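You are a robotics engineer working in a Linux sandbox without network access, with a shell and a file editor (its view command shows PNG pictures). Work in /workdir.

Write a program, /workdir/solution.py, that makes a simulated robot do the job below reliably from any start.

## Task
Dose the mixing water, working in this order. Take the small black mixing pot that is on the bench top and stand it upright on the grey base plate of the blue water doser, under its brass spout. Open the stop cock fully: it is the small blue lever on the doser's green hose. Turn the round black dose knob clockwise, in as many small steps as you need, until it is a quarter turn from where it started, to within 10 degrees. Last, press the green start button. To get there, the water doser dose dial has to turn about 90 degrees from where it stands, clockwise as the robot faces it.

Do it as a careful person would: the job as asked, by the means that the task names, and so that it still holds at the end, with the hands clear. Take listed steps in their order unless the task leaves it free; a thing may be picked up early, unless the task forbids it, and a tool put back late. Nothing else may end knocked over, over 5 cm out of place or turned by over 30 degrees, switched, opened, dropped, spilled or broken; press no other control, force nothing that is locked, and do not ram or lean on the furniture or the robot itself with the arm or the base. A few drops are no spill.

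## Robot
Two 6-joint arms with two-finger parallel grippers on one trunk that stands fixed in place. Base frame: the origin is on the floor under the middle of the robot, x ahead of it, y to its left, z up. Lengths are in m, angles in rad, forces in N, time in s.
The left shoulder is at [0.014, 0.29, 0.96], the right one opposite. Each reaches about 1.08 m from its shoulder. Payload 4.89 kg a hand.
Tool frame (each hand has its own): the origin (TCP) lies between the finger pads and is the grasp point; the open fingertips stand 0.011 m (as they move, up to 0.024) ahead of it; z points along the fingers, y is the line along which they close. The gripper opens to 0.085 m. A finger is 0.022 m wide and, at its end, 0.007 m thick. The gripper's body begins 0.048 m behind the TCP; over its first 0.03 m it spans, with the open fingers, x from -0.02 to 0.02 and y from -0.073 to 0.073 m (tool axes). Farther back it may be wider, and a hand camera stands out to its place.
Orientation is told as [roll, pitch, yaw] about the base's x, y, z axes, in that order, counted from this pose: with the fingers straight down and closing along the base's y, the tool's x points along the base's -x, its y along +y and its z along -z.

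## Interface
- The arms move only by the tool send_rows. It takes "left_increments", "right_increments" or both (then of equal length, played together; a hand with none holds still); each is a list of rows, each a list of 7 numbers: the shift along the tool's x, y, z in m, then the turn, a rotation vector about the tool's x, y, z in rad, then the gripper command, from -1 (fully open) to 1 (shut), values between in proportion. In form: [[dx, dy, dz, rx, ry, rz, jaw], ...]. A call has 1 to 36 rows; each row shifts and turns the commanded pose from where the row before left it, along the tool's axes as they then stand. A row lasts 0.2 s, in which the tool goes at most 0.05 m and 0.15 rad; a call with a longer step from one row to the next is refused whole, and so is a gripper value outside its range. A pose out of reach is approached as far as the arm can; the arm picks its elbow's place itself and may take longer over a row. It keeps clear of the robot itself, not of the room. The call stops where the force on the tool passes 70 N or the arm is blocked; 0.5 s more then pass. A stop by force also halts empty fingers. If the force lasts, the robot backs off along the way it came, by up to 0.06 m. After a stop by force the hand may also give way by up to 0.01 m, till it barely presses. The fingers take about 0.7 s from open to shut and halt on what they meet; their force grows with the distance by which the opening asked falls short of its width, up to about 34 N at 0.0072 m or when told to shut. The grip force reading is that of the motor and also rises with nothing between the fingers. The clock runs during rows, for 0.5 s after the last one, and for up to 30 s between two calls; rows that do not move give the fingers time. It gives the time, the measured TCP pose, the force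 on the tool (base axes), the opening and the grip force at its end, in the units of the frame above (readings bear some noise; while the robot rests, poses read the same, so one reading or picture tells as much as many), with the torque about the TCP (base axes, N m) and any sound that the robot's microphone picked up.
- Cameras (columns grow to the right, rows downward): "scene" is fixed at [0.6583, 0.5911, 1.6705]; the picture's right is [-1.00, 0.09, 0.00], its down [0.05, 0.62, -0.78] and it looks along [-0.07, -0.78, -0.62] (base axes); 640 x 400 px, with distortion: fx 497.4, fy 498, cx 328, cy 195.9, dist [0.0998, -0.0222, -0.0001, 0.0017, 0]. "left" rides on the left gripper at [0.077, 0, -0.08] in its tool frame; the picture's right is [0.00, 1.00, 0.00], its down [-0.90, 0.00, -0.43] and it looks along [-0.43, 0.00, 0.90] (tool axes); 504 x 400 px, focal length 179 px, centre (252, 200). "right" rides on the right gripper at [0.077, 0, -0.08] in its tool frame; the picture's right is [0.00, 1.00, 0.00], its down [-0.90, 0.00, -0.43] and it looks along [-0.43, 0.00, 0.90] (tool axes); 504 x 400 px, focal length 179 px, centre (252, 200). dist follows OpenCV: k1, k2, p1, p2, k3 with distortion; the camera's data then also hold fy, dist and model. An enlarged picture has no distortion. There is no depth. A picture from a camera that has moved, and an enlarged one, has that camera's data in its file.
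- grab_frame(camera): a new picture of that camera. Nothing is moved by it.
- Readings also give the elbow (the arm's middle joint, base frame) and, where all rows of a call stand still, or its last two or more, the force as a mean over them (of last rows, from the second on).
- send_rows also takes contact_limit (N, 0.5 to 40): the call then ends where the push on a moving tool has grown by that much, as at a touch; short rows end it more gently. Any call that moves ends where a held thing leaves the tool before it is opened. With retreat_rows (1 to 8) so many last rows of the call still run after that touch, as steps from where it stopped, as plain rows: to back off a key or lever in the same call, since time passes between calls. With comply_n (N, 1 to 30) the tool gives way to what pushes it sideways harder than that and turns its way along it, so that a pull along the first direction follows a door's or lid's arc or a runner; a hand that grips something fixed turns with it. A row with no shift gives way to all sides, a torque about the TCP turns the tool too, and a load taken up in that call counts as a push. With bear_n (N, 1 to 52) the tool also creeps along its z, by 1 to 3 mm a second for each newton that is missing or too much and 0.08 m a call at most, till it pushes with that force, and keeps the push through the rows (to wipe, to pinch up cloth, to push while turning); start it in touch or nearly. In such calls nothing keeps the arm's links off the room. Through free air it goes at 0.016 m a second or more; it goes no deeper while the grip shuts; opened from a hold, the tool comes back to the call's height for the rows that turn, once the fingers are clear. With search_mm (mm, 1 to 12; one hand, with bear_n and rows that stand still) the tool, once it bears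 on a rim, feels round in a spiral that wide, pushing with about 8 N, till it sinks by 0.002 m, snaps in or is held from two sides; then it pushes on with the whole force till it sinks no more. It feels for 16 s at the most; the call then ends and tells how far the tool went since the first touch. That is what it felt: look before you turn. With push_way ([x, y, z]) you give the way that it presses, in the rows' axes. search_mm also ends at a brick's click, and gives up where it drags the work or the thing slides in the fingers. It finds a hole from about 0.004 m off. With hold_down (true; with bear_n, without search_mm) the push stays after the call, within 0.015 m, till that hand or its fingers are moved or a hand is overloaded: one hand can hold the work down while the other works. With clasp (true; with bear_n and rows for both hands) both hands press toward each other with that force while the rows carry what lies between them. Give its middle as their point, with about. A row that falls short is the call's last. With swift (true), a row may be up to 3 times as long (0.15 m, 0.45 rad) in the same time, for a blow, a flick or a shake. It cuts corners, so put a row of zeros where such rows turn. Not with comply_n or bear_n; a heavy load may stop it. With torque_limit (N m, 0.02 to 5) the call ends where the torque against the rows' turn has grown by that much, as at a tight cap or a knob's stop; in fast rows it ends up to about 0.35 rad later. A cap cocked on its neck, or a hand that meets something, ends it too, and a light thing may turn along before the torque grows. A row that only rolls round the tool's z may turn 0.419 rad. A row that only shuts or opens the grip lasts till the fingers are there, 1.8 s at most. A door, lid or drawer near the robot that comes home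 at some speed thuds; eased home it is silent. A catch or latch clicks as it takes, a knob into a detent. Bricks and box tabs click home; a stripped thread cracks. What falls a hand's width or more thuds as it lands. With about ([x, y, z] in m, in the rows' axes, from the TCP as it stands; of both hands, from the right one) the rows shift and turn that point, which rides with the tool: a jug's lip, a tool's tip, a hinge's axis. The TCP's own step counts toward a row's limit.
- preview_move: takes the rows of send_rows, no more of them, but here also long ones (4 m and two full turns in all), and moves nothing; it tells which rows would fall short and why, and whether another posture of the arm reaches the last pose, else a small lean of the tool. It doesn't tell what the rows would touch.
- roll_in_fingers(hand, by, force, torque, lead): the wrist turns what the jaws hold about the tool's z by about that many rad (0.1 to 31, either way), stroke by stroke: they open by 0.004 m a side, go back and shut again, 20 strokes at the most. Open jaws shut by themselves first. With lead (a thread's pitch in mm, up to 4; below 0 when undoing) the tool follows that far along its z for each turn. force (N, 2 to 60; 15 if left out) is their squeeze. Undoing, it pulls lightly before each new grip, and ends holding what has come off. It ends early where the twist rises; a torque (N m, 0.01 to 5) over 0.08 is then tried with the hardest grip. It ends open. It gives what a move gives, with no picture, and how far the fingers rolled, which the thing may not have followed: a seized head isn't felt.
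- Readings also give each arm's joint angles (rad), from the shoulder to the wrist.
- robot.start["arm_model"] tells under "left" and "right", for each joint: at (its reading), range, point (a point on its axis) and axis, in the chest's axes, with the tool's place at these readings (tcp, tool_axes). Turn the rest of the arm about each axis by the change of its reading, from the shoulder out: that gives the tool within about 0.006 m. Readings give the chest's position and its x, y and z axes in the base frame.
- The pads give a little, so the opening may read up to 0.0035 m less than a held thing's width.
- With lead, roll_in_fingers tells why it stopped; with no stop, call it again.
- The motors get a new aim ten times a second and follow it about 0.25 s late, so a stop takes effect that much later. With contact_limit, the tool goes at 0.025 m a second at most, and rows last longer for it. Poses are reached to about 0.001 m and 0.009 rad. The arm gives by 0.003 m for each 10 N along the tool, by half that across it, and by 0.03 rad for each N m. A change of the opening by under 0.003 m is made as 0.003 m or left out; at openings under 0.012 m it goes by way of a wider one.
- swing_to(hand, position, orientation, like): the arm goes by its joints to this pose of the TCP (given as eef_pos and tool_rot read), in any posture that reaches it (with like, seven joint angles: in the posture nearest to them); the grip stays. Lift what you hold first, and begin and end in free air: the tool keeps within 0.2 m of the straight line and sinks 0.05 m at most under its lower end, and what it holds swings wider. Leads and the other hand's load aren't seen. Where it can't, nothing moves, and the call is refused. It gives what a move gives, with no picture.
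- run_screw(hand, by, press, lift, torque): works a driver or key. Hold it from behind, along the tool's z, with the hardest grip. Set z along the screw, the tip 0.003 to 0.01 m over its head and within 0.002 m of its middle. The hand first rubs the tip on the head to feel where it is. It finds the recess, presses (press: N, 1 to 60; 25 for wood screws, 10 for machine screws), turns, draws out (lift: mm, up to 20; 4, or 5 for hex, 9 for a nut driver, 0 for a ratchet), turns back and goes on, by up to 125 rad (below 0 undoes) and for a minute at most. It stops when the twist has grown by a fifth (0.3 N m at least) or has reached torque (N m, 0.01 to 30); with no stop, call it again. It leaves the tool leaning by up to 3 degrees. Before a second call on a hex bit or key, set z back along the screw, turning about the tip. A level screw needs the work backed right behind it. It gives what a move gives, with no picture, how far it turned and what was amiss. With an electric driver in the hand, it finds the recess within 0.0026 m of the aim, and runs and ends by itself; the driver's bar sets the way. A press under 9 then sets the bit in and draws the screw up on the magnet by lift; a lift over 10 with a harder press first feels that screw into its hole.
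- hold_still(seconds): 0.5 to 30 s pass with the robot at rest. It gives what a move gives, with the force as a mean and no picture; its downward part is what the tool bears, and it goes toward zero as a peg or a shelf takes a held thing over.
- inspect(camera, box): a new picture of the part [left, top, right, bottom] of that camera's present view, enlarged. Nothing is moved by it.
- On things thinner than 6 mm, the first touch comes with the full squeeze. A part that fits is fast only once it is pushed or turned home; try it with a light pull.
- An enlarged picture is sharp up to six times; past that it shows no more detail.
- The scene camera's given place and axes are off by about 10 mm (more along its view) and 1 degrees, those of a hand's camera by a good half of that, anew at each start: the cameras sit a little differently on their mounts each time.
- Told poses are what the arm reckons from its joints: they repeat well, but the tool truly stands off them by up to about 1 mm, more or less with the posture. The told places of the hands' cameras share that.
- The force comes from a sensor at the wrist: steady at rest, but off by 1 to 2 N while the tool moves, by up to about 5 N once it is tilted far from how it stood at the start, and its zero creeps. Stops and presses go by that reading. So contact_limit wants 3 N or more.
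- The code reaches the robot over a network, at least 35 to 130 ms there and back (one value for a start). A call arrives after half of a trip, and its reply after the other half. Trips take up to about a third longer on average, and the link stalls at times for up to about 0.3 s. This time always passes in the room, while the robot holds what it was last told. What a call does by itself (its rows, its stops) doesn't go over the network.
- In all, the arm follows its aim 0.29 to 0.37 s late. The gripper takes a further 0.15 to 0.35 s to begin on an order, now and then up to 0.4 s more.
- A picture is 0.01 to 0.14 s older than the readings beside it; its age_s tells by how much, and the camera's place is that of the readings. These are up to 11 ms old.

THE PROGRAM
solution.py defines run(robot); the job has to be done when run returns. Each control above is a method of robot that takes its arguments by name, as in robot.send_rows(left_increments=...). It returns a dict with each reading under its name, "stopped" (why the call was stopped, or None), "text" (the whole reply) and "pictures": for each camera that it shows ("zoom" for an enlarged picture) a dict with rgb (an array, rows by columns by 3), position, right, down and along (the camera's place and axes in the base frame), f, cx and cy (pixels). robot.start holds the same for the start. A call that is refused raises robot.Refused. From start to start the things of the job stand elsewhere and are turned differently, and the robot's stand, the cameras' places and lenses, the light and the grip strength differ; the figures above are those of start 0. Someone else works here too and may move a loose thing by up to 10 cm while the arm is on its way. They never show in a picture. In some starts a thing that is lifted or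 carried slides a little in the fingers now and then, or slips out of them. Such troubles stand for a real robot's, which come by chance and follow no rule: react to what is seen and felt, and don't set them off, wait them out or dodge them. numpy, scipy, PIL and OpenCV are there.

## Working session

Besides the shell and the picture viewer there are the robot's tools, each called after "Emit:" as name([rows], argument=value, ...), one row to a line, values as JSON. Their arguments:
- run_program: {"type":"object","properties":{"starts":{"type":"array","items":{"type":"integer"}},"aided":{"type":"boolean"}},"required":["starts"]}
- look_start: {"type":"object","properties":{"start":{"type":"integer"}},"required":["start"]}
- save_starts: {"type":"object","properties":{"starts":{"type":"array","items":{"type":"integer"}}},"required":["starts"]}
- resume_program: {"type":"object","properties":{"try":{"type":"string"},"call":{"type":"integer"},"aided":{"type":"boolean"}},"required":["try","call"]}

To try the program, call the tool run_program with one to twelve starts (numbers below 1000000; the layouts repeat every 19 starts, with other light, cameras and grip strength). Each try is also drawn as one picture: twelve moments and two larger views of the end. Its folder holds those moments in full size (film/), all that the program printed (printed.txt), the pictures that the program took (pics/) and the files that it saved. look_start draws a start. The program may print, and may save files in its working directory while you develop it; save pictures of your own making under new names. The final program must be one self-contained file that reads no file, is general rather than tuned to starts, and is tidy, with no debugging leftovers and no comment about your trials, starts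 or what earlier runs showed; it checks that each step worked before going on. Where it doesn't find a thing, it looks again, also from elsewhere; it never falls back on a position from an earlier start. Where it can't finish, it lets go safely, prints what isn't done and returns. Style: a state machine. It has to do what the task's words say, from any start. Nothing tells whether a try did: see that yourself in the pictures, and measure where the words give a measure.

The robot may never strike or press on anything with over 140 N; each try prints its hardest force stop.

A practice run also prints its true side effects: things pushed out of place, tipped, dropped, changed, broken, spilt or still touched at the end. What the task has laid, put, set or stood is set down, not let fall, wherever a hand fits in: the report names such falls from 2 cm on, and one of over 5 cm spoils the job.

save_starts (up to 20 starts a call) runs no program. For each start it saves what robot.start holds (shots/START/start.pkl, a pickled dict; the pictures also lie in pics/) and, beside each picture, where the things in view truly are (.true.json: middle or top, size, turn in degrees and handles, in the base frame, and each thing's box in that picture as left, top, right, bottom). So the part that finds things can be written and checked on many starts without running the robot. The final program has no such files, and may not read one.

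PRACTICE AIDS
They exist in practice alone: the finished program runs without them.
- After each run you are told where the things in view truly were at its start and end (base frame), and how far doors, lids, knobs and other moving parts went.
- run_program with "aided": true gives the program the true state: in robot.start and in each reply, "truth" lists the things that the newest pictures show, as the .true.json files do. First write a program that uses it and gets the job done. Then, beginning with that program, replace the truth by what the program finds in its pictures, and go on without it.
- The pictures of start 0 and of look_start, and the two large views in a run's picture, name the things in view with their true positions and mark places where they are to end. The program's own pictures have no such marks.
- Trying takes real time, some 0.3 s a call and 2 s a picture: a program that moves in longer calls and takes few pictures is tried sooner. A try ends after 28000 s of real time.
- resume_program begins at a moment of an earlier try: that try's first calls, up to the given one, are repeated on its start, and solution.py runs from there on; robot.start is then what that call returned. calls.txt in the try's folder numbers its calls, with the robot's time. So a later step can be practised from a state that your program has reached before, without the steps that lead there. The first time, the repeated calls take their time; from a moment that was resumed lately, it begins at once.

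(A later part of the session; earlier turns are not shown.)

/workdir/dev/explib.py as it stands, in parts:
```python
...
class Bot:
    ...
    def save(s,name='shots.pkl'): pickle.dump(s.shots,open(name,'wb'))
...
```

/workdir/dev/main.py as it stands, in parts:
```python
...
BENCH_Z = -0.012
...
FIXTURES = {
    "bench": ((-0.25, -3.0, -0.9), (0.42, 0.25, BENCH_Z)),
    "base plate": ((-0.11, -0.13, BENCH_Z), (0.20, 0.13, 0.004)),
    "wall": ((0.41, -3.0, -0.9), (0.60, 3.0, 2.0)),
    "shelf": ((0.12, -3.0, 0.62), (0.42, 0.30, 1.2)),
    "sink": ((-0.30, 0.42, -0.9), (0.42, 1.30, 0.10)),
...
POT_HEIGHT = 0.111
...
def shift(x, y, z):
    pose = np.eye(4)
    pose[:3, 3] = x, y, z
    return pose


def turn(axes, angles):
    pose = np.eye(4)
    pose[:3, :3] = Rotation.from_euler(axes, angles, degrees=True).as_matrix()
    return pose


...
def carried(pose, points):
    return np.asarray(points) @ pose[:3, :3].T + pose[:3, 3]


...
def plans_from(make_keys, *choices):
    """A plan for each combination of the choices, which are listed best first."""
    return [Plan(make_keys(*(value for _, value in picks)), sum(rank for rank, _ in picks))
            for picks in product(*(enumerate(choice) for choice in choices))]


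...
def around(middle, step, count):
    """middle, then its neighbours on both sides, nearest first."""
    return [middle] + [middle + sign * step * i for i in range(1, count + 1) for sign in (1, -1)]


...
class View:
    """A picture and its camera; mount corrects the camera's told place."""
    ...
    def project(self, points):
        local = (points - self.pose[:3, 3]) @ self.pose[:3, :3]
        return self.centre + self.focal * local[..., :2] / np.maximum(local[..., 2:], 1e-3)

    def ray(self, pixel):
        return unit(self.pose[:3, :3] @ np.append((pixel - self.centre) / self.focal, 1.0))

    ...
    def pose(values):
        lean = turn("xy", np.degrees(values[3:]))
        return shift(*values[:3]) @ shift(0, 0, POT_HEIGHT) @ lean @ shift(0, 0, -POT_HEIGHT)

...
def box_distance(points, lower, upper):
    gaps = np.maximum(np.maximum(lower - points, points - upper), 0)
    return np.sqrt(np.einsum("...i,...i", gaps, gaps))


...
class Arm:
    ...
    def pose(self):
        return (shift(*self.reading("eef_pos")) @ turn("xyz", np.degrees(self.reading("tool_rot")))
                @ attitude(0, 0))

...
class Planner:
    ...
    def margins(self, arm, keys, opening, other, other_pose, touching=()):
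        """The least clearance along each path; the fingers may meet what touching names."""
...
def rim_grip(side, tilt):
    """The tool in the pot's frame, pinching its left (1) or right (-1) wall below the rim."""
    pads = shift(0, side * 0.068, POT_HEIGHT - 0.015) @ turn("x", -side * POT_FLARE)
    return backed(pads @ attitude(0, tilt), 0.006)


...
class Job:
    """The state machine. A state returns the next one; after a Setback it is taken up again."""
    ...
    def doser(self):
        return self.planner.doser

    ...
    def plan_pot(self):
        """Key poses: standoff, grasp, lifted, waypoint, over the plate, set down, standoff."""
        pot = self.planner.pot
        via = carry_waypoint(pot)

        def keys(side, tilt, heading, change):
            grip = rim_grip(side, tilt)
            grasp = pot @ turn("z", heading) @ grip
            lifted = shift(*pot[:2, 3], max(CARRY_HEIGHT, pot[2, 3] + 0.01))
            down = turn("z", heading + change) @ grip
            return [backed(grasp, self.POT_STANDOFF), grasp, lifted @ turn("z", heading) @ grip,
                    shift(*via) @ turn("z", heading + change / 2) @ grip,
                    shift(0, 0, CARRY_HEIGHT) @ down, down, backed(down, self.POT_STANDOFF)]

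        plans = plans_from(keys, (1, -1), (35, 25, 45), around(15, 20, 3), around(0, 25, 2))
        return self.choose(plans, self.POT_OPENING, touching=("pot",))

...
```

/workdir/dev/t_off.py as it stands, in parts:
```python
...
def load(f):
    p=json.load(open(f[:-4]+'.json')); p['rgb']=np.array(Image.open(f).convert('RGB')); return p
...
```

```bash
cd /workdir; ls runs/008_start11; for s in 11 15 8 12; do echo == $s; grep -v 'choose' runs/008_start$s/notes.txt | cut -c1-170; done
```

```text
calls.txt
film
film.png
notes.txt
pics
printed.txt
solution.py
== 11
    rough doser [ 0.6867 -0.4731  0.8789 -0.761 ]
    fit [ 0.6932 -0.4805  0.8719] -45.2091 [-2.0246 -5.4084  4.7394 -2.204  -0.4644  1.6875  0.      0.      0.      0.      0.      0.    ] 0.3366
    pot [ 0.0447 -0.2638 -0.0088] tilt 0.9929
    pot close [ 0.0454 -0.2627 -0.0121] tilt 1.3337
    pot [-0.0254 -0.2115 -0.011 ] tilt 1.0562
    pot close [-0.0276 -0.2104 -0.0122] tilt 0.4138
    gripped 0.0068 [0.0, -0.9, 2.8]
    carry True None 0.0068 [0.0, -0.9, 1.0] [0.27, 0.19, 0.05] 67.8
    carry True None 0.0068 [-0.1, -1.5, 0.8] [0.34, 0.16, 0.1] 72.9
    carry True None 0.0068 [0.1, -1.3, 0.8] [0.31, 0.19, 0.07] 78.0
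    set down stopped in row 11 (right han 0.0068 [0.7, -0.9, 3.5] [-0.0003  0.0011 -0.0001]
    pot [-0.0006  0.0004 -0.0004] tilt 0.2377
    lever -89.5
    lever pushed stopped in row 11 (right han [1.7, 0.1, 4.3] [-0.0003 -0.0019  0.0004]
    lever -180.0
    knob -60.0
    fit [ 0.6931 -0.4805  0.8716] -44.9988 [-2.0533 -6.2836  4.3131 -4.7377 -0.415   0.6985  5.882   0.4689 12.2745 -9.8545  4.8148 -2.8752] 0.2128
    knob gripped 0.012 [-4.2, -0.3, 0.8]
    knob turned None [-5.9, 0.6, 0.2] [0.17, 0.11, 0.15]
    knob 30.5
    pot [-0.0013  0.0003  0.0007] tilt 1.4009
    pressed stopped in row 31 (right han [-2.4, 1.0, 4.8] [-0.0022  0.0013  0.0008]
    display 0.999 0.8476
== 15
    rough doser [ 0.7753 -0.0026  0.8736 -0.0167]
    fit [0.7807 0.     0.8727] 0.066 [ 1.9575 -1.5051 -1.4404 -3.7609 -3.5812 -0.7277  0.      0.      0.      0.      0.      0.    ] 0.2713
    pot [ 0.1811 -0.3449 -0.013 ] tilt 1.9471
    pot close [ 0.1812 -0.3447 -0.0123] tilt 0.7715
    pot [ 0.2424 -0.3218 -0.0135] tilt 1.1954
    pot [ 0.2411 -0.3227 -0.012 ] tilt 1.0808
    pot close [ 0.2395 -0.3223 -0.0127] tilt 0.7365
    gripped 0.0077 [-1.9, -2.0, 0.0]
    carry True None 0.0077 [-1.6, -1.8, -1.8] [0.21, -0.16, 0.14] 76.2
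    carry True None 0.0077 [-1.3, -2.0, -1.9] [0.24, -0.08, 0.1] 83.0
    carry True None 0.0077 [0.0, -1.0, -2.6] [0.14, 0.07, 0.05] 97.6
    set down stopped in row 11 (right han 0.0077 [0.1, -0.2, 0.4] [ 0.0002  0.0003 -0.0005]
    pot [-0.0007 -0.0009 -0.0008] tilt 0.3774
    lever -89.5
    fit [ 0.7803 -0.0003  0.8726] 0.0521 [ 2.1321 -2.4592 -2.0817 -7.0813 -4.7207 -0.8349 -0.0691 -0.669   8.6425  1.3867 -0.4984 -3.4724] 0.1926
    lever pushed stopped in row 11 (left hand [0.6, 4.6, 0.6] [ 0.0002 -0.0002  0.0004]
    lever -179.5
    knob -60.5
    knob gripped 0.0121 [0.6, 0.4, 1.4]
    knob turned None [2.8, 0.6, 3.3] [-0.06, -0.06, -0.57]
    knob 30.0
    pot [-0.0014  0.0007  0.0005] tilt 0.3569
    pressed stopped in row 30 (left hand [-2.1, 2.5, -0.8] [-0.0018 -0.0005  0.0001]
    display 0.9996 0.8594
== 8
    rough doser [ 0.9263  0.0401  0.8646 -0.0495]
    fit [0.93   0.0502 0.8723] -0.062 [ 1.3168  7.7375 -9.581  -1.4936  4.3325 -2.9209  0.      0.      0.      0.      0.      0.    ] 0.1536
    pot [-0.1071 -0.3543 -0.01  ] tilt 2.0872
    pot close [-0.1058 -0.3524 -0.011 ] tilt 0.9247
    pot [-0.0095 -0.3439 -0.0121] tilt 0.5155
    pot close [-0.0115 -0.3429 -0.0119] tilt 0.5914
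    gripped 0.0063 [0.4, 2.2, 0.0]
    carry True None 0.0063 [0.2, 1.7, -2.2] [-0.08, -0.03, -0.15] 66.5
    carry True None 0.0063 [0.2, 1.3, -1.5] [-0.06, 0.03, -0.09] 73.9
    carry True None 0.0063 [0.4, 1.1, -1.4] [-0.05, 0.06, -0.04] 82.0
    set down stopped in row 10 (right han 0.0063 [0.7, 1.0, 1.3] [-0.0003  0.0001  0.0005]
    pot [-0.0011  0.0008  0.    ] tilt 0.5701
    lever -89.5
    fit [0.9292 0.0492 0.8721] 0.1219 [  2.6078   5.4254 -11.4879  -9.9349  -2.2076  -2.899   -6.2035  -6.4791  -2.6374   9.085    2.9451   4.351 ] 0.3705
    lever pushed stopped in row 11 (left hand [-1.8, 6.0, 0.2] [ 0.0007 -0.0009  0.0004]
    lever -180.5
    knob -59.5
    knob gripped 0.0118 [-0.9, 4.9, -1.1]
    knob turned None [-1.9, 4.4, -1.1] [0.02, -0.02, -0.51]
    knob 31.0
    pot [-0.0003  0.0013  0.0011] tilt 0.6813
    pressed stopped in row 30 (left hand [-4.6, 4.8, -1.7] [-0.0009  0.0003  0.0006]
    display 0.7421 0.8654
    display 0.9989 0.8655
== 12
    rough doser [ 0.6185 -0.4755  0.8682 -0.7698]
    fit [ 0.6216 -0.4806  0.8728] -45.1301 [  0.5288   0.7385   1.6517 -10.0644  -5.0934  -5.4824   0.       0.       0.       0.       0.       0.    ] 0.2315
    pot [ 0.094  -0.3351 -0.0115] tilt 0.5781
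    pot close [ 0.0916 -0.3359 -0.0118] tilt 0.2843
    gripped 0.006 [-0.2, 0.0, 0.0]
    carry True None 0.0043 [0.4, -0.3, -1.9] [0.12, -0.01, -0.01] 49.9
    carry True None 0.0043 [0.1, -0.4, -1.8] [0.13, -0.04, -0.01] 57.7
    carry True None 0.0043 [0.3, -0.4, -1.5] [0.1, -0.02, -0.03] 65.8
    set down stopped in row 4 (right hand 0.0043 [0.3, -0.7, -1.5] [ 0.001  -0.0003  0.0124]
    pot [ 0.0025 -0.0006 -0.0001] tilt 0.1955
    lever -89.5
    lever pushed stopped in row 10 (right han [1.3, 0.8, 0.9] [-0.0007 -0.001  -0.0004]
    lever -180.0
    knob -62.0
    fit [ 0.6219 -0.4806  0.8717] -44.7907 [ -2.96    -2.4966   1.844  -17.8796   7.0622  -5.7762   1.3032   1.2211   8.5194   9.1918   7.0071  10.2606] 0.2746
    knob gripped 0.0125 [6.5, 1.5, 7.5]
    knob turned None [4.2, 3.1, 7.6] [0.87, 0.87, -1.19]
    knob 28.0
    pot [0.0022 0.0019 0.0003] tilt 0.3012
    pressed stopped in row 30 (right han [-1.5, 2.4, 0.9] [-0.0027  0.0008  0.    ]
    display 0.9918 0.8444
```

```bash
cd /workdir; for s in 15 12; do ls runs/008_start$s/pics/*.png | tr '\n' ' ' | sed 's#runs/008_start[0-9]*/pics/##g'; echo; done; sed -n 18,48p runs/008_start15/calls.txt | tr '\n' ';'; cat dev/mont.py
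```

```text
000_left.png 000_right.png 000_scene.png 006_right.png 009_zoom.png 013_zoom.png 017_zoom.png 020_zoom.png 025_right.png 029_right.png 038_right.png 042_right.png 047_right.png 052_right.png 058_right.png 061_right.png 064_right.png 070_right.png 073_zoom.png 080_zoom.png 085_zoom.png 089_zoom.png 093_zoom.png 107_zoom.png 110_zoom.png 124_zoom.png 128_left.png 129_left.png 132_zoom.png 142_zoom.png 147_zoom.png 
000_left.png 000_right.png 000_scene.png 006_right.png 010_zoom.png 014_zoom.png 017_zoom.png 024_zoom.png 029_right.png 034_right.png 040_right.png 043_right.png 046_right.png 052_right.png 055_zoom.png 070_zoom.png 073_zoom.png 080_zoom.png 083_zoom.png 087_zoom.png 091_zoom.png 106_zoom.png 110_left.png 111_left.png 114_zoom.png 127_zoom.png 132_zoom.png 
18 26.3 s send_rows;19 29.4 s send_rows;20 30.5 s hold_still;21 30.6 s grab_frame;22 34.8 s send_rows;23 35.9 s hold_still;24 36.0 s grab_frame;25 37.0 s send_rows;26 41.5 s send_rows;27 46.3 s send_rows;28 47.4 s hold_still;29 49.6 s send_rows;30 50.7 s hold_still;31 50.8 s grab_frame;32 54.1 s send_rows;33 55.2 s hold_still;34 55.3 s grab_frame;35 57.4 s send_rows;36 59.5 s send_rows;37 60.6 s hold_still;38 60.7 s grab_frame;39 63.4 s send_rows;40 65.2 s send_rows;41 66.3 s hold_still;42 66.4 s grab_frame;43 67.5 s send_rows;44 72.7 s send_rows;45 74.3 s send_rows;46 76.2 s send_rows;47 76.3 s grab_frame;48 83.0 s send_rows;import sys
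from PIL import Image,ImageDraw
out=sys.argv[1]; n=int(sys.argv[2]); fs=sys.argv[3:]
ims=[Image.open(f).convert('RGB') for f in fs]
w=max(i.size[0] for i in ims);h=max(i.size[1] for i in ims)
M=Image.new('RGB',(w*n,h*((len(ims)+n-1)//n)))
for i,im in enumerate(ims):
    ImageDraw.Draw(im).text((3,3),'/'.join(fs[i].split('/')[-3::2]),fill=(255,255,0))
    M.paste(im,((i%n)*w,(i//n)*h))
M.save(out)
```

View /workdir/runs/008_start15/film.png

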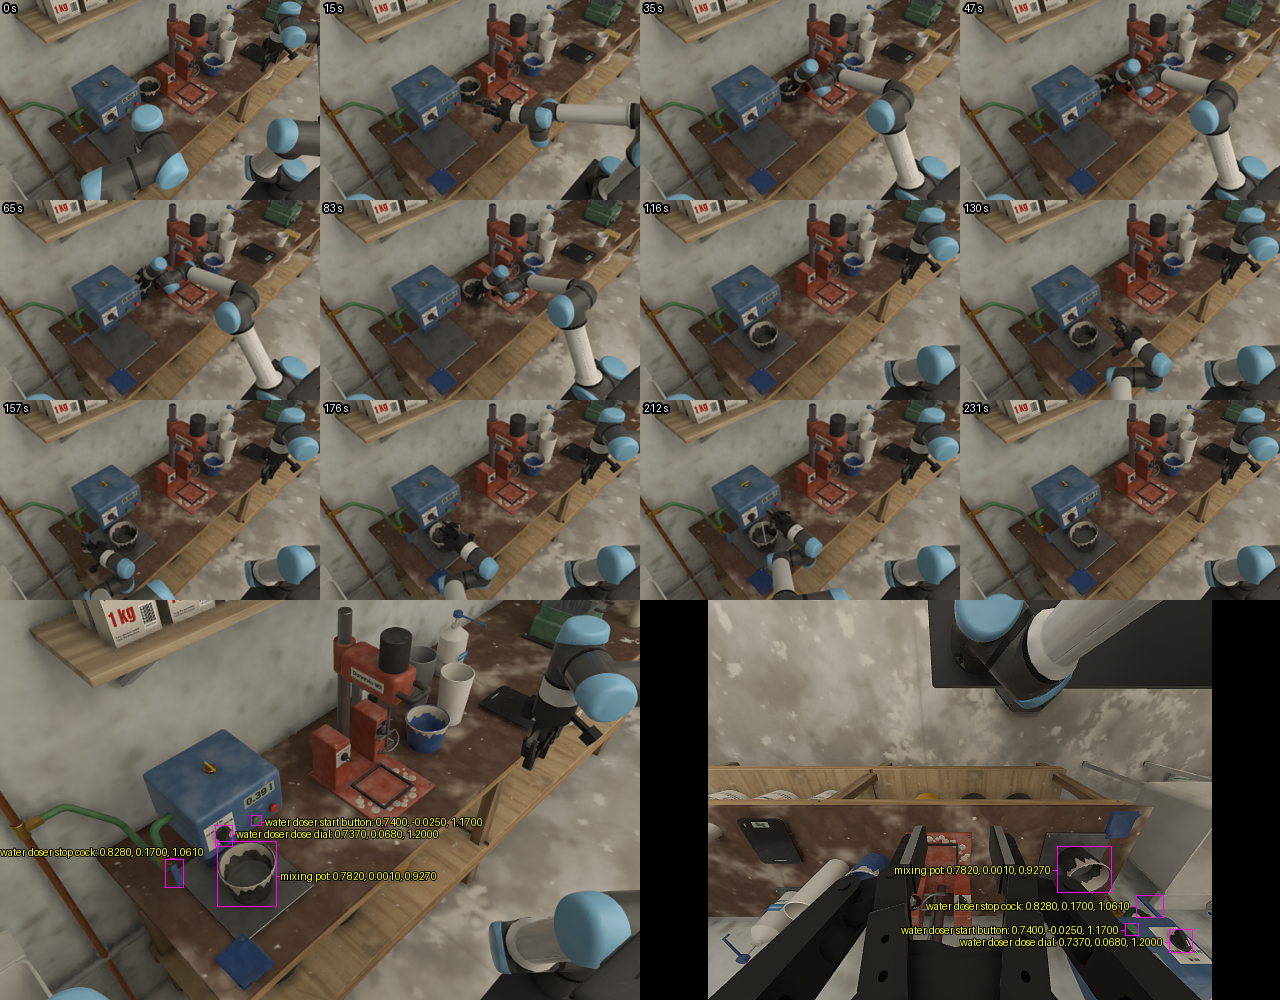

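```bash
cd /workdir; P=runs/008_start15/pics; Q=runs/008_start12/pics; python3 dev/mont.py dev/m.png 3 $P/029_right.png $P/052_right.png $P/058_right.png $Q/034_right.png $Q/040_right.png $Q/046_right.png; grep choose runs/008_start15/notes.txt | head -12
```

```text
    choose right margin 0.0764 best 0.095 rank 0
    choose right margin 0.095 best 0.095 rank 0
    choose right margin 0.095 best 0.095 rank 0
    choose right margin 0.0408 best 0.0529 rank 3
    choose right margin 0.095 best 0.095 rank 0
    choose right margin 0.0105 best 0.0105 rank 3
    choose right margin 0.0801 best 0.095 rank 0
    choose right margin 0.0064 best 0.0064 rank 7
    choose right margin 0.0522 best 0.095 rank 0
    choose right margin 0.0053 best 0.0064 rank 3
    choose right margin 0.0461 best 0.0922 rank 1
    choose right margin 0.0231 best 0.0231 rank 4
```

View /workdir/dev/m.png

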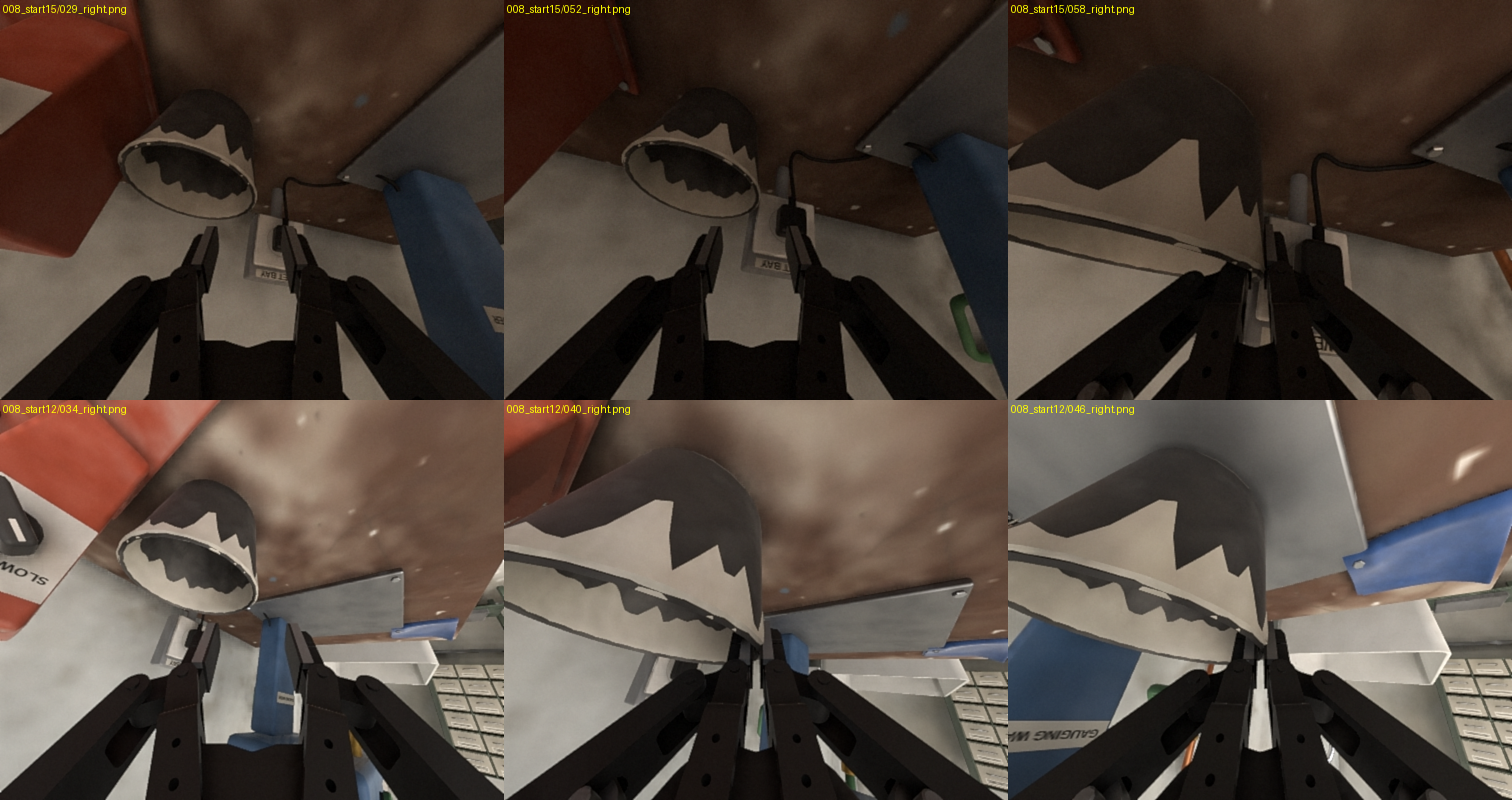

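```bash
cd /workdir; cat > dev/t_map.py <<'E'
import sys,pickle,json,time,glob; sys.path.insert(0,'dev')
import main
from main import *
last={}
def note(*a):
    if a[0]=='choose': last['m']=a
main.note=note
class R:
    class Refused(Exception): pass
def setup(n):
    r=R(); r.start=pickle.load(open(f'shots/{n}/start.pkl','rb'))
    th={}
    for f in glob.glob(f'shots/{n}/pics/*.true.json'):
        for t in json.load(open(f))['things']: th[t['name']]=t
    j=Job(r); d=th['doser stand']
    j.planner.doser=shift(*d['top'])@turn('z',d['yaw']-180)
    p=carried(np.linalg.inv(j.doser),np.array(th['mixing pot']['centre']))
    return j,p
if __name__=='__main__':
  for n in map(int,sys.argv[1:]):
    j,p=setup(n); out=[]
    t=time.time()
    for dx,dy in [(0,0)]+[(r*np.cos(a),r*np.sin(a)) for r in (0.05,0.1) for a in np.radians(np.arange(0,360,45))]:
        x,y=p[0]+dx,p[1]+dy
        room=min(box_distance(np.array([x,y]),np.array(lo[:2]),np.array(up[:2])) for k,(lo,up) in FIXTURES.items() if up[2]>0 and lo[2]<0.1)
        if room<0.055 or x<-0.2: out.append('  . '); continue
        j.planner.pot=shift(x,y,BENCH_Z)
        try:
            arm,keys=j.plan_pot()[:2]; out.append('%3d%s'%(last['m'][3]*1000,arm.name[0]))
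        except Setback: out.append(' XX ')
    print(n,j.doser[:2,3].round(2),p[:2].round(3),' '.join(out),round(time.time()-t),flush=True)
E
(python3 dev/t_map.py 0 1 2 3 4 5 6 7 8 9 > /tmp/a.txt &  python3 dev/t_map.py 10 11 12 13 14 15 16 17 18 > /tmp/b.txt; wait); cat /tmp/a.txt /tmp/b.txt
```

```text
0 [ 0.83 -0.05] [-0.002 -0.296]  15r  15r  15r  15r  17r  17r  17r  15r  15r  15r  15r  15r  17r  17r  17r   .   15r 12
1 [0.78 0.1 ] [-0.085 -0.283]  17r  17r  17r  17r  17r  17r  17r  17r  17r  15r  15r   .   17r  17r  17r   .   15r 11
2 [0.78 0.05] [-0.006 -0.309]  15r  15r  15r  15r  17r  17r  17r  15r  15r  15r  15r  15r  17r  17r   .    .    .  10
3 [0.78 0.05] [-0.157 -0.218]  17r  17r   .   17r  17r   .   17r  17r  17r  17r   .    .    .    .    .   17r  17r 7
4 [0.78 0.1 ] [-0.009 -0.244]  15r  15r  15r  15r  17r  17r  17r  15r  15r  13r   .    .    .   17r  17r  15r  15r 9
5 [0.83 0.1 ] [-0.065 -0.346]  17r  15r  17r  17r  17r  17r   .    .    .   15r  15r  17r  17r  17r   .    .    .  8
6 [0.83 0.05] [-0.15  -0.285]  17r  17r  17r  17r  17r  17r  17r  17r  17r  17r  17r  17r   .    .    .    .   17r 9
7 [0.78 0.  ] [-0.016 -0.225]  15r  15r  15r   .   17r  17r  17r  15r  15r  13r   .    .    .   17r  17r  15r  15r 9
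8 [0.93 0.05] [-0.103 -0.355]  18r  18r  18r  18r  18r  18r   .    .    .   15r  15r  18r  18r   .    .    .    .  8
9 [0.78 0.1 ] [ 0.034 -0.264]  15r  15r  15r  15r  15r  15r  15r  15r  15r  15r   9r   .   17r  17r  17r  15r  13r 11
10 [0.83 0.05] [-0.148 -0.239]  17r  17r  17r  17r  17r  17r  17r  17r  17r  17r   .    .    .    .    .   17r  17r 9
11 [ 0.69 -0.48] [ 0.047 -0.263]  15r  14r  15r  15r  15r  15r  15r  15r  15r   .    9r   .   15r  17r  15r  15r  11r 11
12 [ 0.62 -0.48] [ 0.093 -0.334]  14r  10r  12r  15r  15r  15r   .    .    .   12r   .   13r  17r  18r   .    .    .  8
13 [ 0.66 -0.52] [-0.158 -0.233]  17r  17r  17r  17r  17r   .   18r  18r  18r  17r   .    .    .    .    .   16r  18r 8
14 [0.78 0.05] [-0.002 -0.329]  15r  15r  15r  15r  17r  17r  17r   .   15r  13r  15r  15r  17r  17r   .    .    .  10
15 [0.78 0.  ] [ 0.186 -0.345]  10r  11r  10r  11r  10r  10r   .    .    .   XX    .    .   13r  14r   .    .    .  8
16 [0.78 0.1 ] [-0.054 -0.337]  17r  15r  15r  17r  17r  17r   .    .    .   15r  15r  17r  17r  17r   .    .    .  8
17 [0.78 0.1 ] [-0.126 -0.318]  17r  17r  17r  17r  17r  17r  17r  17r  17r  16r  17r  17r  17r   .   17r   .    .  11
18 [0.78 0.1 ] [-0.084 -0.333]  17r  17r  17r  17r  17r  17r  17r   .   17r  15r  15r  17r  17r  17r   .    .    .  10
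```

```bash
cd /workdir; cat > dev/t_why.py <<'E'
import sys; sys.path.insert(0,'dev')
from t_map import *
def why(j,arm,keys,opening,touching):
    out={}
    allf=dict(FIXTURES); pot=j.planner.pot
    other=j.other(arm)
    for name in list(allf)+['none']:
        FIXTURES.clear()
        if name!='none': FIXTURES[name]=allf[name]
        j.planner.pot=None
        out[name]=round(float(j.planner.margins(arm,keys[None],opening,other,other.rest,touching)[0]),3)
    FIXTURES.clear(); FIXTURES.update(allf); j.planner.pot=pot
    return sorted(out.items(),key=lambda kv:kv[1])[:4]
if __name__=='__main__':
  main.LEAST_MARGIN=-0.05
  j,p=setup(15)
  for x,y in [(0.286,-0.345),(0.27,-0.32),(0.24,-0.32),(0.186,-0.345),(0.2,-0.27)]:
    j.planner.pot=shift(x,y,BENCH_Z)
    arm,keys=j.plan_pot()[:2]
    k=np.linalg.inv(j.doser)@keys
    print(x,y,last['m'],why(j,arm,keys,0.045,('pot',)), 'tilt',np.degrees(np.arccos(-k[1,2,2])),'head',np.degrees(np.arctan2(k[1,1,2],k[1,0,2])),k[1,:3,3])
    for i in range(len(keys)-1): print('   ',i,why(j,arm,keys[i:i+2],0.045,('pot',))[:2])
E
python3 dev/t_why.py
```

```text
0.286 -0.345 ('choose', 'right', 'margin', np.float64(-0.0010033827564895244), 'best', np.float64(-0.0010033827564895244), 'rank', np.int64(9)) [('mixer controls', -0.001), ('housing', 0.024), ('mixer paddle', 0.029), ('spout', 0.03)] tilt 45.48810020080038 head -37.56344231852273 [ 0.23452516 -0.39047484  0.08820634]
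    0 [('mixer controls', -0.001), ('mixer paddle', 0.029)]
    1 [('mixer controls', -0.001), ('mixer paddle', 0.029)]
    2 [('mixer controls', -0.001), ('mixer paddle', 0.029)]
    3 [('housing', 0.024), ('mixer controls', 0.025)]
    4 [('spout', 0.039), ('housing', 0.052)]
    5 [('spout', 0.05), ('bench', 0.058)]
0.27 -0.32 ('choose', 'right', 'margin', np.float64(0.004729948002234207), 'best', np.float64(0.004729948002234207), 'rank', np.int64(7)) [('housing', 0.005), ('mixer controls', 0.005), ('buttons', 0.01), ('mixer paddle', 0.02)] tilt 35.69405359174973 head -34.44064805348228 [ 0.21902963 -0.36610341  0.08887286]
    0 [('mixer controls', 0.009), ('mixer paddle', 0.028)]
    1 [('mixer controls', 0.009), ('mixer paddle', 0.028)]
    2 [('mixer controls', 0.005), ('mixer paddle', 0.02)]
    3 [('housing', 0.005), ('mixer controls', 0.005)]
    4 [('spout', 0.029), ('housing', 0.037)]
    5 [('spout', 0.036), ('housing', 0.045)]
0.24 -0.32 ('choose', 'right', 'margin', np.float64(0.008071179757462753), 'best', np.float64(0.008071179757462753), 'rank', np.int64(3)) [('socket', 0.008), ('housing', 0.011), ('mixer paddle', 0.017), ('mixer controls', 0.023)] tilt 35.69405359174973 head 4.440648053482278 [ 0.21891007 -0.25458809  0.08887286]
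    0 [('socket', 0.008), ('mixer controls', 0.023)]
    1 [('socket', 0.008), ('mixer controls', 0.023)]
    2 [('socket', 0.008), ('mixer paddle', 0.017)]
    3 [('housing', 0.011), ('spout', 0.026)]
    4 [('spout', 0.026), ('buttons', 0.041)]
    5 [('buttons', 0.028), ('housing', 0.029)]
0.186 -0.345 ('choose', 'right', 'margin', np.float64(0.010481096127069461), 'best', np.float64(0.010481096127069461), 'rank', np.int64(3)) [('housing', 0.01), ('spout', 0.026), ('buttons', 0.026), ('mixer paddle', 0.026)] tilt 35.69405359174973 head 4.440648053482278 [ 0.16491007 -0.27958809  0.08887286]
    0 [('mixer paddle', 0.026), ('cord', 0.054)]
    1 [('mixer paddle', 0.026), ('cord', 0.054)]
    2 [('mixer paddle', 0.026), ('socket', 0.062)]
    3 [('housing', 0.01), ('spout', 0.026)]
    4 [('spout', 0.026), ('buttons', 0.041)]
    5 [('buttons', 0.028), ('housing', 0.029)]
0.2 -0.27 ('choose', 'right', 'margin', np.float64(0.010437178901633523), 'best', np.float64(0.010437178901633523), 'rank', np.int64(2)) [('housing', 0.01), ('mixer paddle', 0.02), ('spout', 0.023), ('buttons', 0.024)] tilt 35.69405359174973 head 24.440648053482274 [ 0.15780976 -0.21574609  0.08887286]
    0 [('mixer paddle', 0.038), ('mixer head', 0.047)]
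    1 [('mixer paddle', 0.039), ('socket', 0.049)]
    2 [('mixer paddle', 0.02), ('socket', 0.049)]
    3 [('housing', 0.01), ('spout', 0.023)]
    4 [('spout', 0.027), ('housing', 0.043)]
    5 [('buttons', 0.033), ('housing', 0.034)]
```

```bash
cd /workdir; python3 - <<'E'
s=open('dev/main.py').read()
s=s.replace("plans = plans_from(keys, (1, -1), (35, 25, 45), around(15, 20, 3), around(0, 25, 2))","plans = plans_from(keys, (1, -1), (35, 45, 25, 55), around(5, 10, 6), around(0, 25, 2))")
s=s.replace("POT_HEIGHT - 0.015) @ turn","POT_HEIGHT - 0.022) @ turn").replace("shift(0, side * 0.068, POT_HEIGHT - 0.022)","shift(0, side * 0.067, POT_HEIGHT - 0.022)")
open('dev/main.py','w').write(s)
E
time python3 dev/t_why.py | grep choose | cut -c1-300
```

```text
0.286 -0.345 ('choose', 'right', 'margin', np.float64(-0.0002962759753029516), 'best', np.float64(0.0004448378223993396), 'rank', np.int64(12)) [('mixer controls', -0.0), ('housing', 0.026), ('mixer paddle', 0.029), ('buttons', 0.034)] tilt 45.48810020080038 head -37.56344231852273 [ 0.23523227 -0.3
0.27 -0.32 ('choose', 'right', 'margin', np.float64(0.005437054783420724), 'best', np.float64(0.005437054783420724), 'rank', np.int64(11)) [('mixer controls', 0.005), ('housing', 0.008), ('buttons', 0.012), ('mixer paddle', 0.02)] tilt 35.69405359174973 head -34.44064805348228 [ 0.21973674 -0.365396
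0.24 -0.32 ('choose', 'right', 'margin', np.float64(0.006673895424174445), 'best', np.float64(0.007812360712360366), 'rank', np.int64(2)) [('spout', 0.006), ('socket', 0.008), ('housing', 0.009), ('buttons', 0.02)] tilt 35.69405359174973 head 4.440648053482278 [ 0.21916889 -0.25555402  0.08187286]
0.186 -0.345 ('choose', 'right', 'margin', np.float64(0.00889261697986288), 'best', np.float64(0.00889261697986288), 'rank', np.int64(3)) [('housing', 0.013), ('spout', 0.018), ('buttons', 0.026), ('socket', 0.046)] tilt 35.694053591749714 head -5.559351946517723 [ 0.17667629 -0.27791581  0.08187286
0.2 -0.27 ('choose', 'right', 'margin', np.float64(0.008892616979862437), 'best', np.float64(0.008892616979862659), 'rank', np.int64(3)) [('housing', 0.009), ('spout', 0.016), ('buttons', 0.022), ('socket', 0.028)] tilt 35.694053591749714 head -5.559351946517723 [ 0.19067629 -0.20291581  0.08187286]
real	0m12.742s
user	0m12.019s
sys	0m0.919s
```

```bash
cd /workdir; cat > dev/boxes.py <<'E'
import sys,json; sys.path.insert(0,'dev')
from main import *
from PIL import Image,ImageDraw
def load(f):
    p=json.load(open(f[:-4]+'.json')); p['rgb']=np.array(Image.open(f).convert('RGB')); return p
def draw(f,D,mount,names,S=2,gain=1.8):
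    p=load(f); v=View(p,mount)
    im=Image.fromarray((p['rgb']*gain).clip(0,255).astype(np.uint8)).resize((504*S,400*S),Image.BICUBIC); d=ImageDraw.Draw(im)
    for n in names:
        lo,up=FIXTURES[n]
        C=np.array(list(product(*zip(lo,up))))
        for i in range(8):
            for k in range(i):
                if (C[i]!=C[k]).sum()==1:
                    P=carried(D,np.linspace(C[i],C[k],30)); P=P[(P-v.pose[:3,3])@v.pose[:3,2]>0.02]
                    if len(P)>1: d.line([tuple(q) for q in v.project(P)*S],fill=(0,255,0))
    return im
if __name__=='__main__':
    D=shift(.78,0,.872); m=np.array([2.1,-2.4,-2.1,-7,-4.7,-.8])/1000
    ims=[draw(f'runs/008_start15/pics/{k}_right.png',D,m,['socket','cord','mixer controls','mixer foot']).crop((200,0,950,650)) for k in ('042','052')]
    M=Image.new('RGB',(1500,650)); M.paste(ims[0],(0,0)); M.paste(ims[1],(750,0)); M.save('dev/m.png')
E
python3 dev/boxes.py; cat dev/tri.py | head -30
```

```text
import sys; sys.path.insert(0,'dev')
from explib import *
S=pickle.load(open('runs/004_start0/shots.pkl','rb')); m,g=pickle.load(open('dev/m004.pkl','rb'))
O=np.array([0.83,-0.05,0])
P=[s['pic'] for s in S if s['tag']=='panel']; G=[s['pic'] for s in S if s['tag']=='geo']; H=[s for s in S if s['tag']=='hand']
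def cam(pic):
    A=np.stack([pic['right'],pic['down'],pic['along']],1)
    return pic['position']+A@m[:3]-O,A@rotv(m[3:6])
def ray(pic,u,v):
    c,A=cam(pic); d=A@[(u-pic['cx'])/pic['f'],(v-pic['cy'])/pic['f'],1]; return c,d/np.linalg.norm(d)
def pl(pic,u,v,ax,val):
    c,d=ray(pic,u,v); return c+d*(val-c[ax])/d[ax]
def tri(*a):
    M=np.zeros((3,3));b=np.zeros(3)
    for pic,u,v in a:
        c,d=ray(pic,u,v);N=np.eye(3)-np.outer(d,d);M+=N;b+=N@c
    x=np.linalg.solve(M,b); return x,[round(1000*np.linalg.norm(np.cross(x-ray(*q)[0],ray(*q)[1])),1) for q in a]
def proj(pic,P):
    c,A=cam(pic); q=(np.asarray(P)-c)@A
    return np.stack([pic['cx']+pic['f']*q[...,0]/q[...,2],pic['cy']+pic['f']*q[...,1]/q[...,2]],-1)
if __name__=='__main__':
  print('box',[pl(P[0],u,v,0,-.027) for u,v in [(57,85),(250,69),(457,80),(438,290),(250,303)]])
  print('box rear top',[pl(P[3],u,v,2,1.27) for u,v in [(112,358),(322,363)]])
  print('green',tri((P[0],212,138),(P[1],696-504,195),(P[2],1284-1008,122),(P[4],729-504,138)))
  print('red',tri((P[0],116,139),(P[1],643-504,273),(P[2],1231-1008,41),(P[4],618-504,140)))
  print('mark',tri((P[0],401,200),(P[1],852-504,62),(P[2],1338-1008,306),(P[3],402,187),(P[4],887-504,199)))
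  for u,v in [(343,166),(352,162),(417,200),(410,215)]: print('bar',pl(P[0],u,v,0,-.056))
  print('knob base',pl(P[0],343,188,0,-.036),pl(P[0],401,188,0,-.036),pl(P[0],370,221,0,-.036))
  print('lever', [pl(G[0],u-504,v-800,0,.042) for u,v in [(647,984),(898,988),(770,961),(770,1011)]])
  print('lever tip',tri((G[0],896-504,988-800),(G[1],1370-1008,1016-800),(P[4],943-504,41)))
```

View /workdir/dev/m.png

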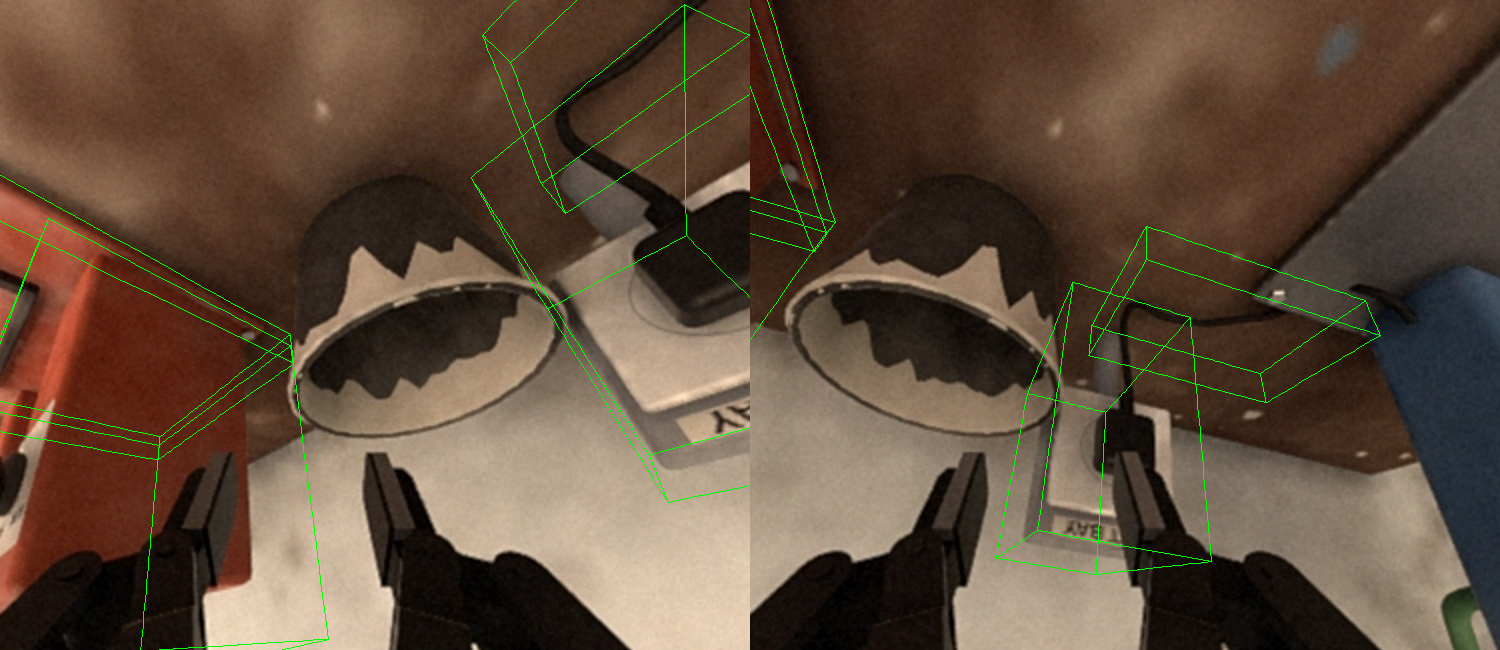

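```bash
cd /workdir; cat > /tmp/t.py <<'E'
import sys; sys.path.insert(0,'dev')
from boxes import *
np.set_printoptions(precision=3,suppress=True)
D=shift(.78,0,.872); m=np.array([2.1,-2.4,-2.1,-7,-4.7,-.8])/1000
A,B=[View(load(f'runs/008_start15/pics/{k}_right.png'),m) for k in ('042','052')]
def tri(a,b):
    M=np.zeros((3,3));r=np.zeros(3);L=[]
    for v,(x,y) in ((A,a),(B,(b[0]-750,b[1]))):
        d=v.ray(np.array([(x+200)/2,y/2]));c=v.pose[:3,3];N=np.eye(3)-np.outer(d,d);M+=N;r+=N@c;L.append((c,d))
    x=np.linalg.solve(M,r); return x-D[:3,3],[round(1000*np.linalg.norm(np.cross(x-c,d)),1) for c,d in L]
print('face low',tri((552,275),(1052,385)))
print('face top',tri((640,412),(1047,505)))
print('box top',tri((660,468),(1030,548)))
print('plug top front',tri((690,325),(1098,472)))
print('plug low',tri((634,245),(1095,415)))
print('cord bend',tri((562,115),(1128,312)))
print('cord at plug',tri((660,208),(1128,405)))
E
python3 /tmp/t.py
```

```text
face low (array([ 0.311, -0.24 ,  0.035]), [np.float64(2.3), np.float64(2.3)])
face top (array([ 0.247, -0.245,  0.154]), [np.float64(1.1), np.float64(1.1)])
box top (array([ 0.255, -0.249,  0.175]), [np.float64(2.1), np.float64(2.1)])
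plug top front (array([ 0.239, -0.22 ,  0.132]), [np.float64(1.0), np.float64(1.0)])
plug low (array([ 0.259, -0.215,  0.081]), [np.float64(4.7), np.float64(4.7)])
cord bend (array([ 0.23 , -0.207,  0.01 ]), [np.float64(2.0), np.float64(2.0)])
cord at plug (array([ 0.225, -0.208,  0.091]), [np.float64(1.6), np.float64(1.6)])
```

```bash
cd /workdir; cat >> /tmp/t.py <<'E'
def pl(v,x,y,ax,val):
    d=v.ray(np.array([(x+200)/2,y/2]));c=v.pose[:3,3]-D[:3,3]; return c+d*(val-c[ax])/d[ax]
print('foot corner',pl(A,288,338,2,-0.012),pl(A,288,345,2,0.0),pl(B,833-750,225,2,-0.012))
for z in (0.0,0.008,0.02):
  print(z,'block front low',pl(A,100,255,2,z),'rear low',pl(A,243,350,2,z))
for y in (-0.43,-0.44,-0.45): print(y,'rear top',pl(A,250,582,1,y))
E
python3 /tmp/t.py | tail -7; python3 - <<'E'
import sys; sys.path.insert(0,'/workdir/dev')
import os; os.chdir('/workdir')
from boxes import *
D=shift(.78,0,.872); m=np.array([2.1,-2.4,-2.1,-7,-4.7,-.8])/1000
ims=[draw(f'runs/008_start15/pics/{k}_right.png',D,m,['mixer controls','mixer foot','mixer paddle','mixer head']).crop((0,0,750,800)) for k in ('038','029')]
M=Image.new('RGB',(1500,800)); M.paste(ims[0],(0,0)); M.paste(ims[1],(750,0)); M.save('dev/m.png')
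E
```

```text
foot corner [ 0.251 -0.428 -0.012] [ 0.247 -0.426  0.   ] [ 0.253 -0.426 -0.012]
0.0 block front low [ 0.094 -0.431  0.   ] rear low [ 0.22  -0.455  0.   ]
0.008 block front low [ 0.093 -0.424  0.008] rear low [ 0.214 -0.447  0.008]
0.02 block front low [ 0.091 -0.414  0.02 ] rear low [ 0.204 -0.435  0.02 ]
-0.43 rear top [ 0.198 -0.43   0.187]
-0.44 rear top [ 0.206 -0.44   0.186]
-0.45 rear top [ 0.214 -0.45   0.185]
```

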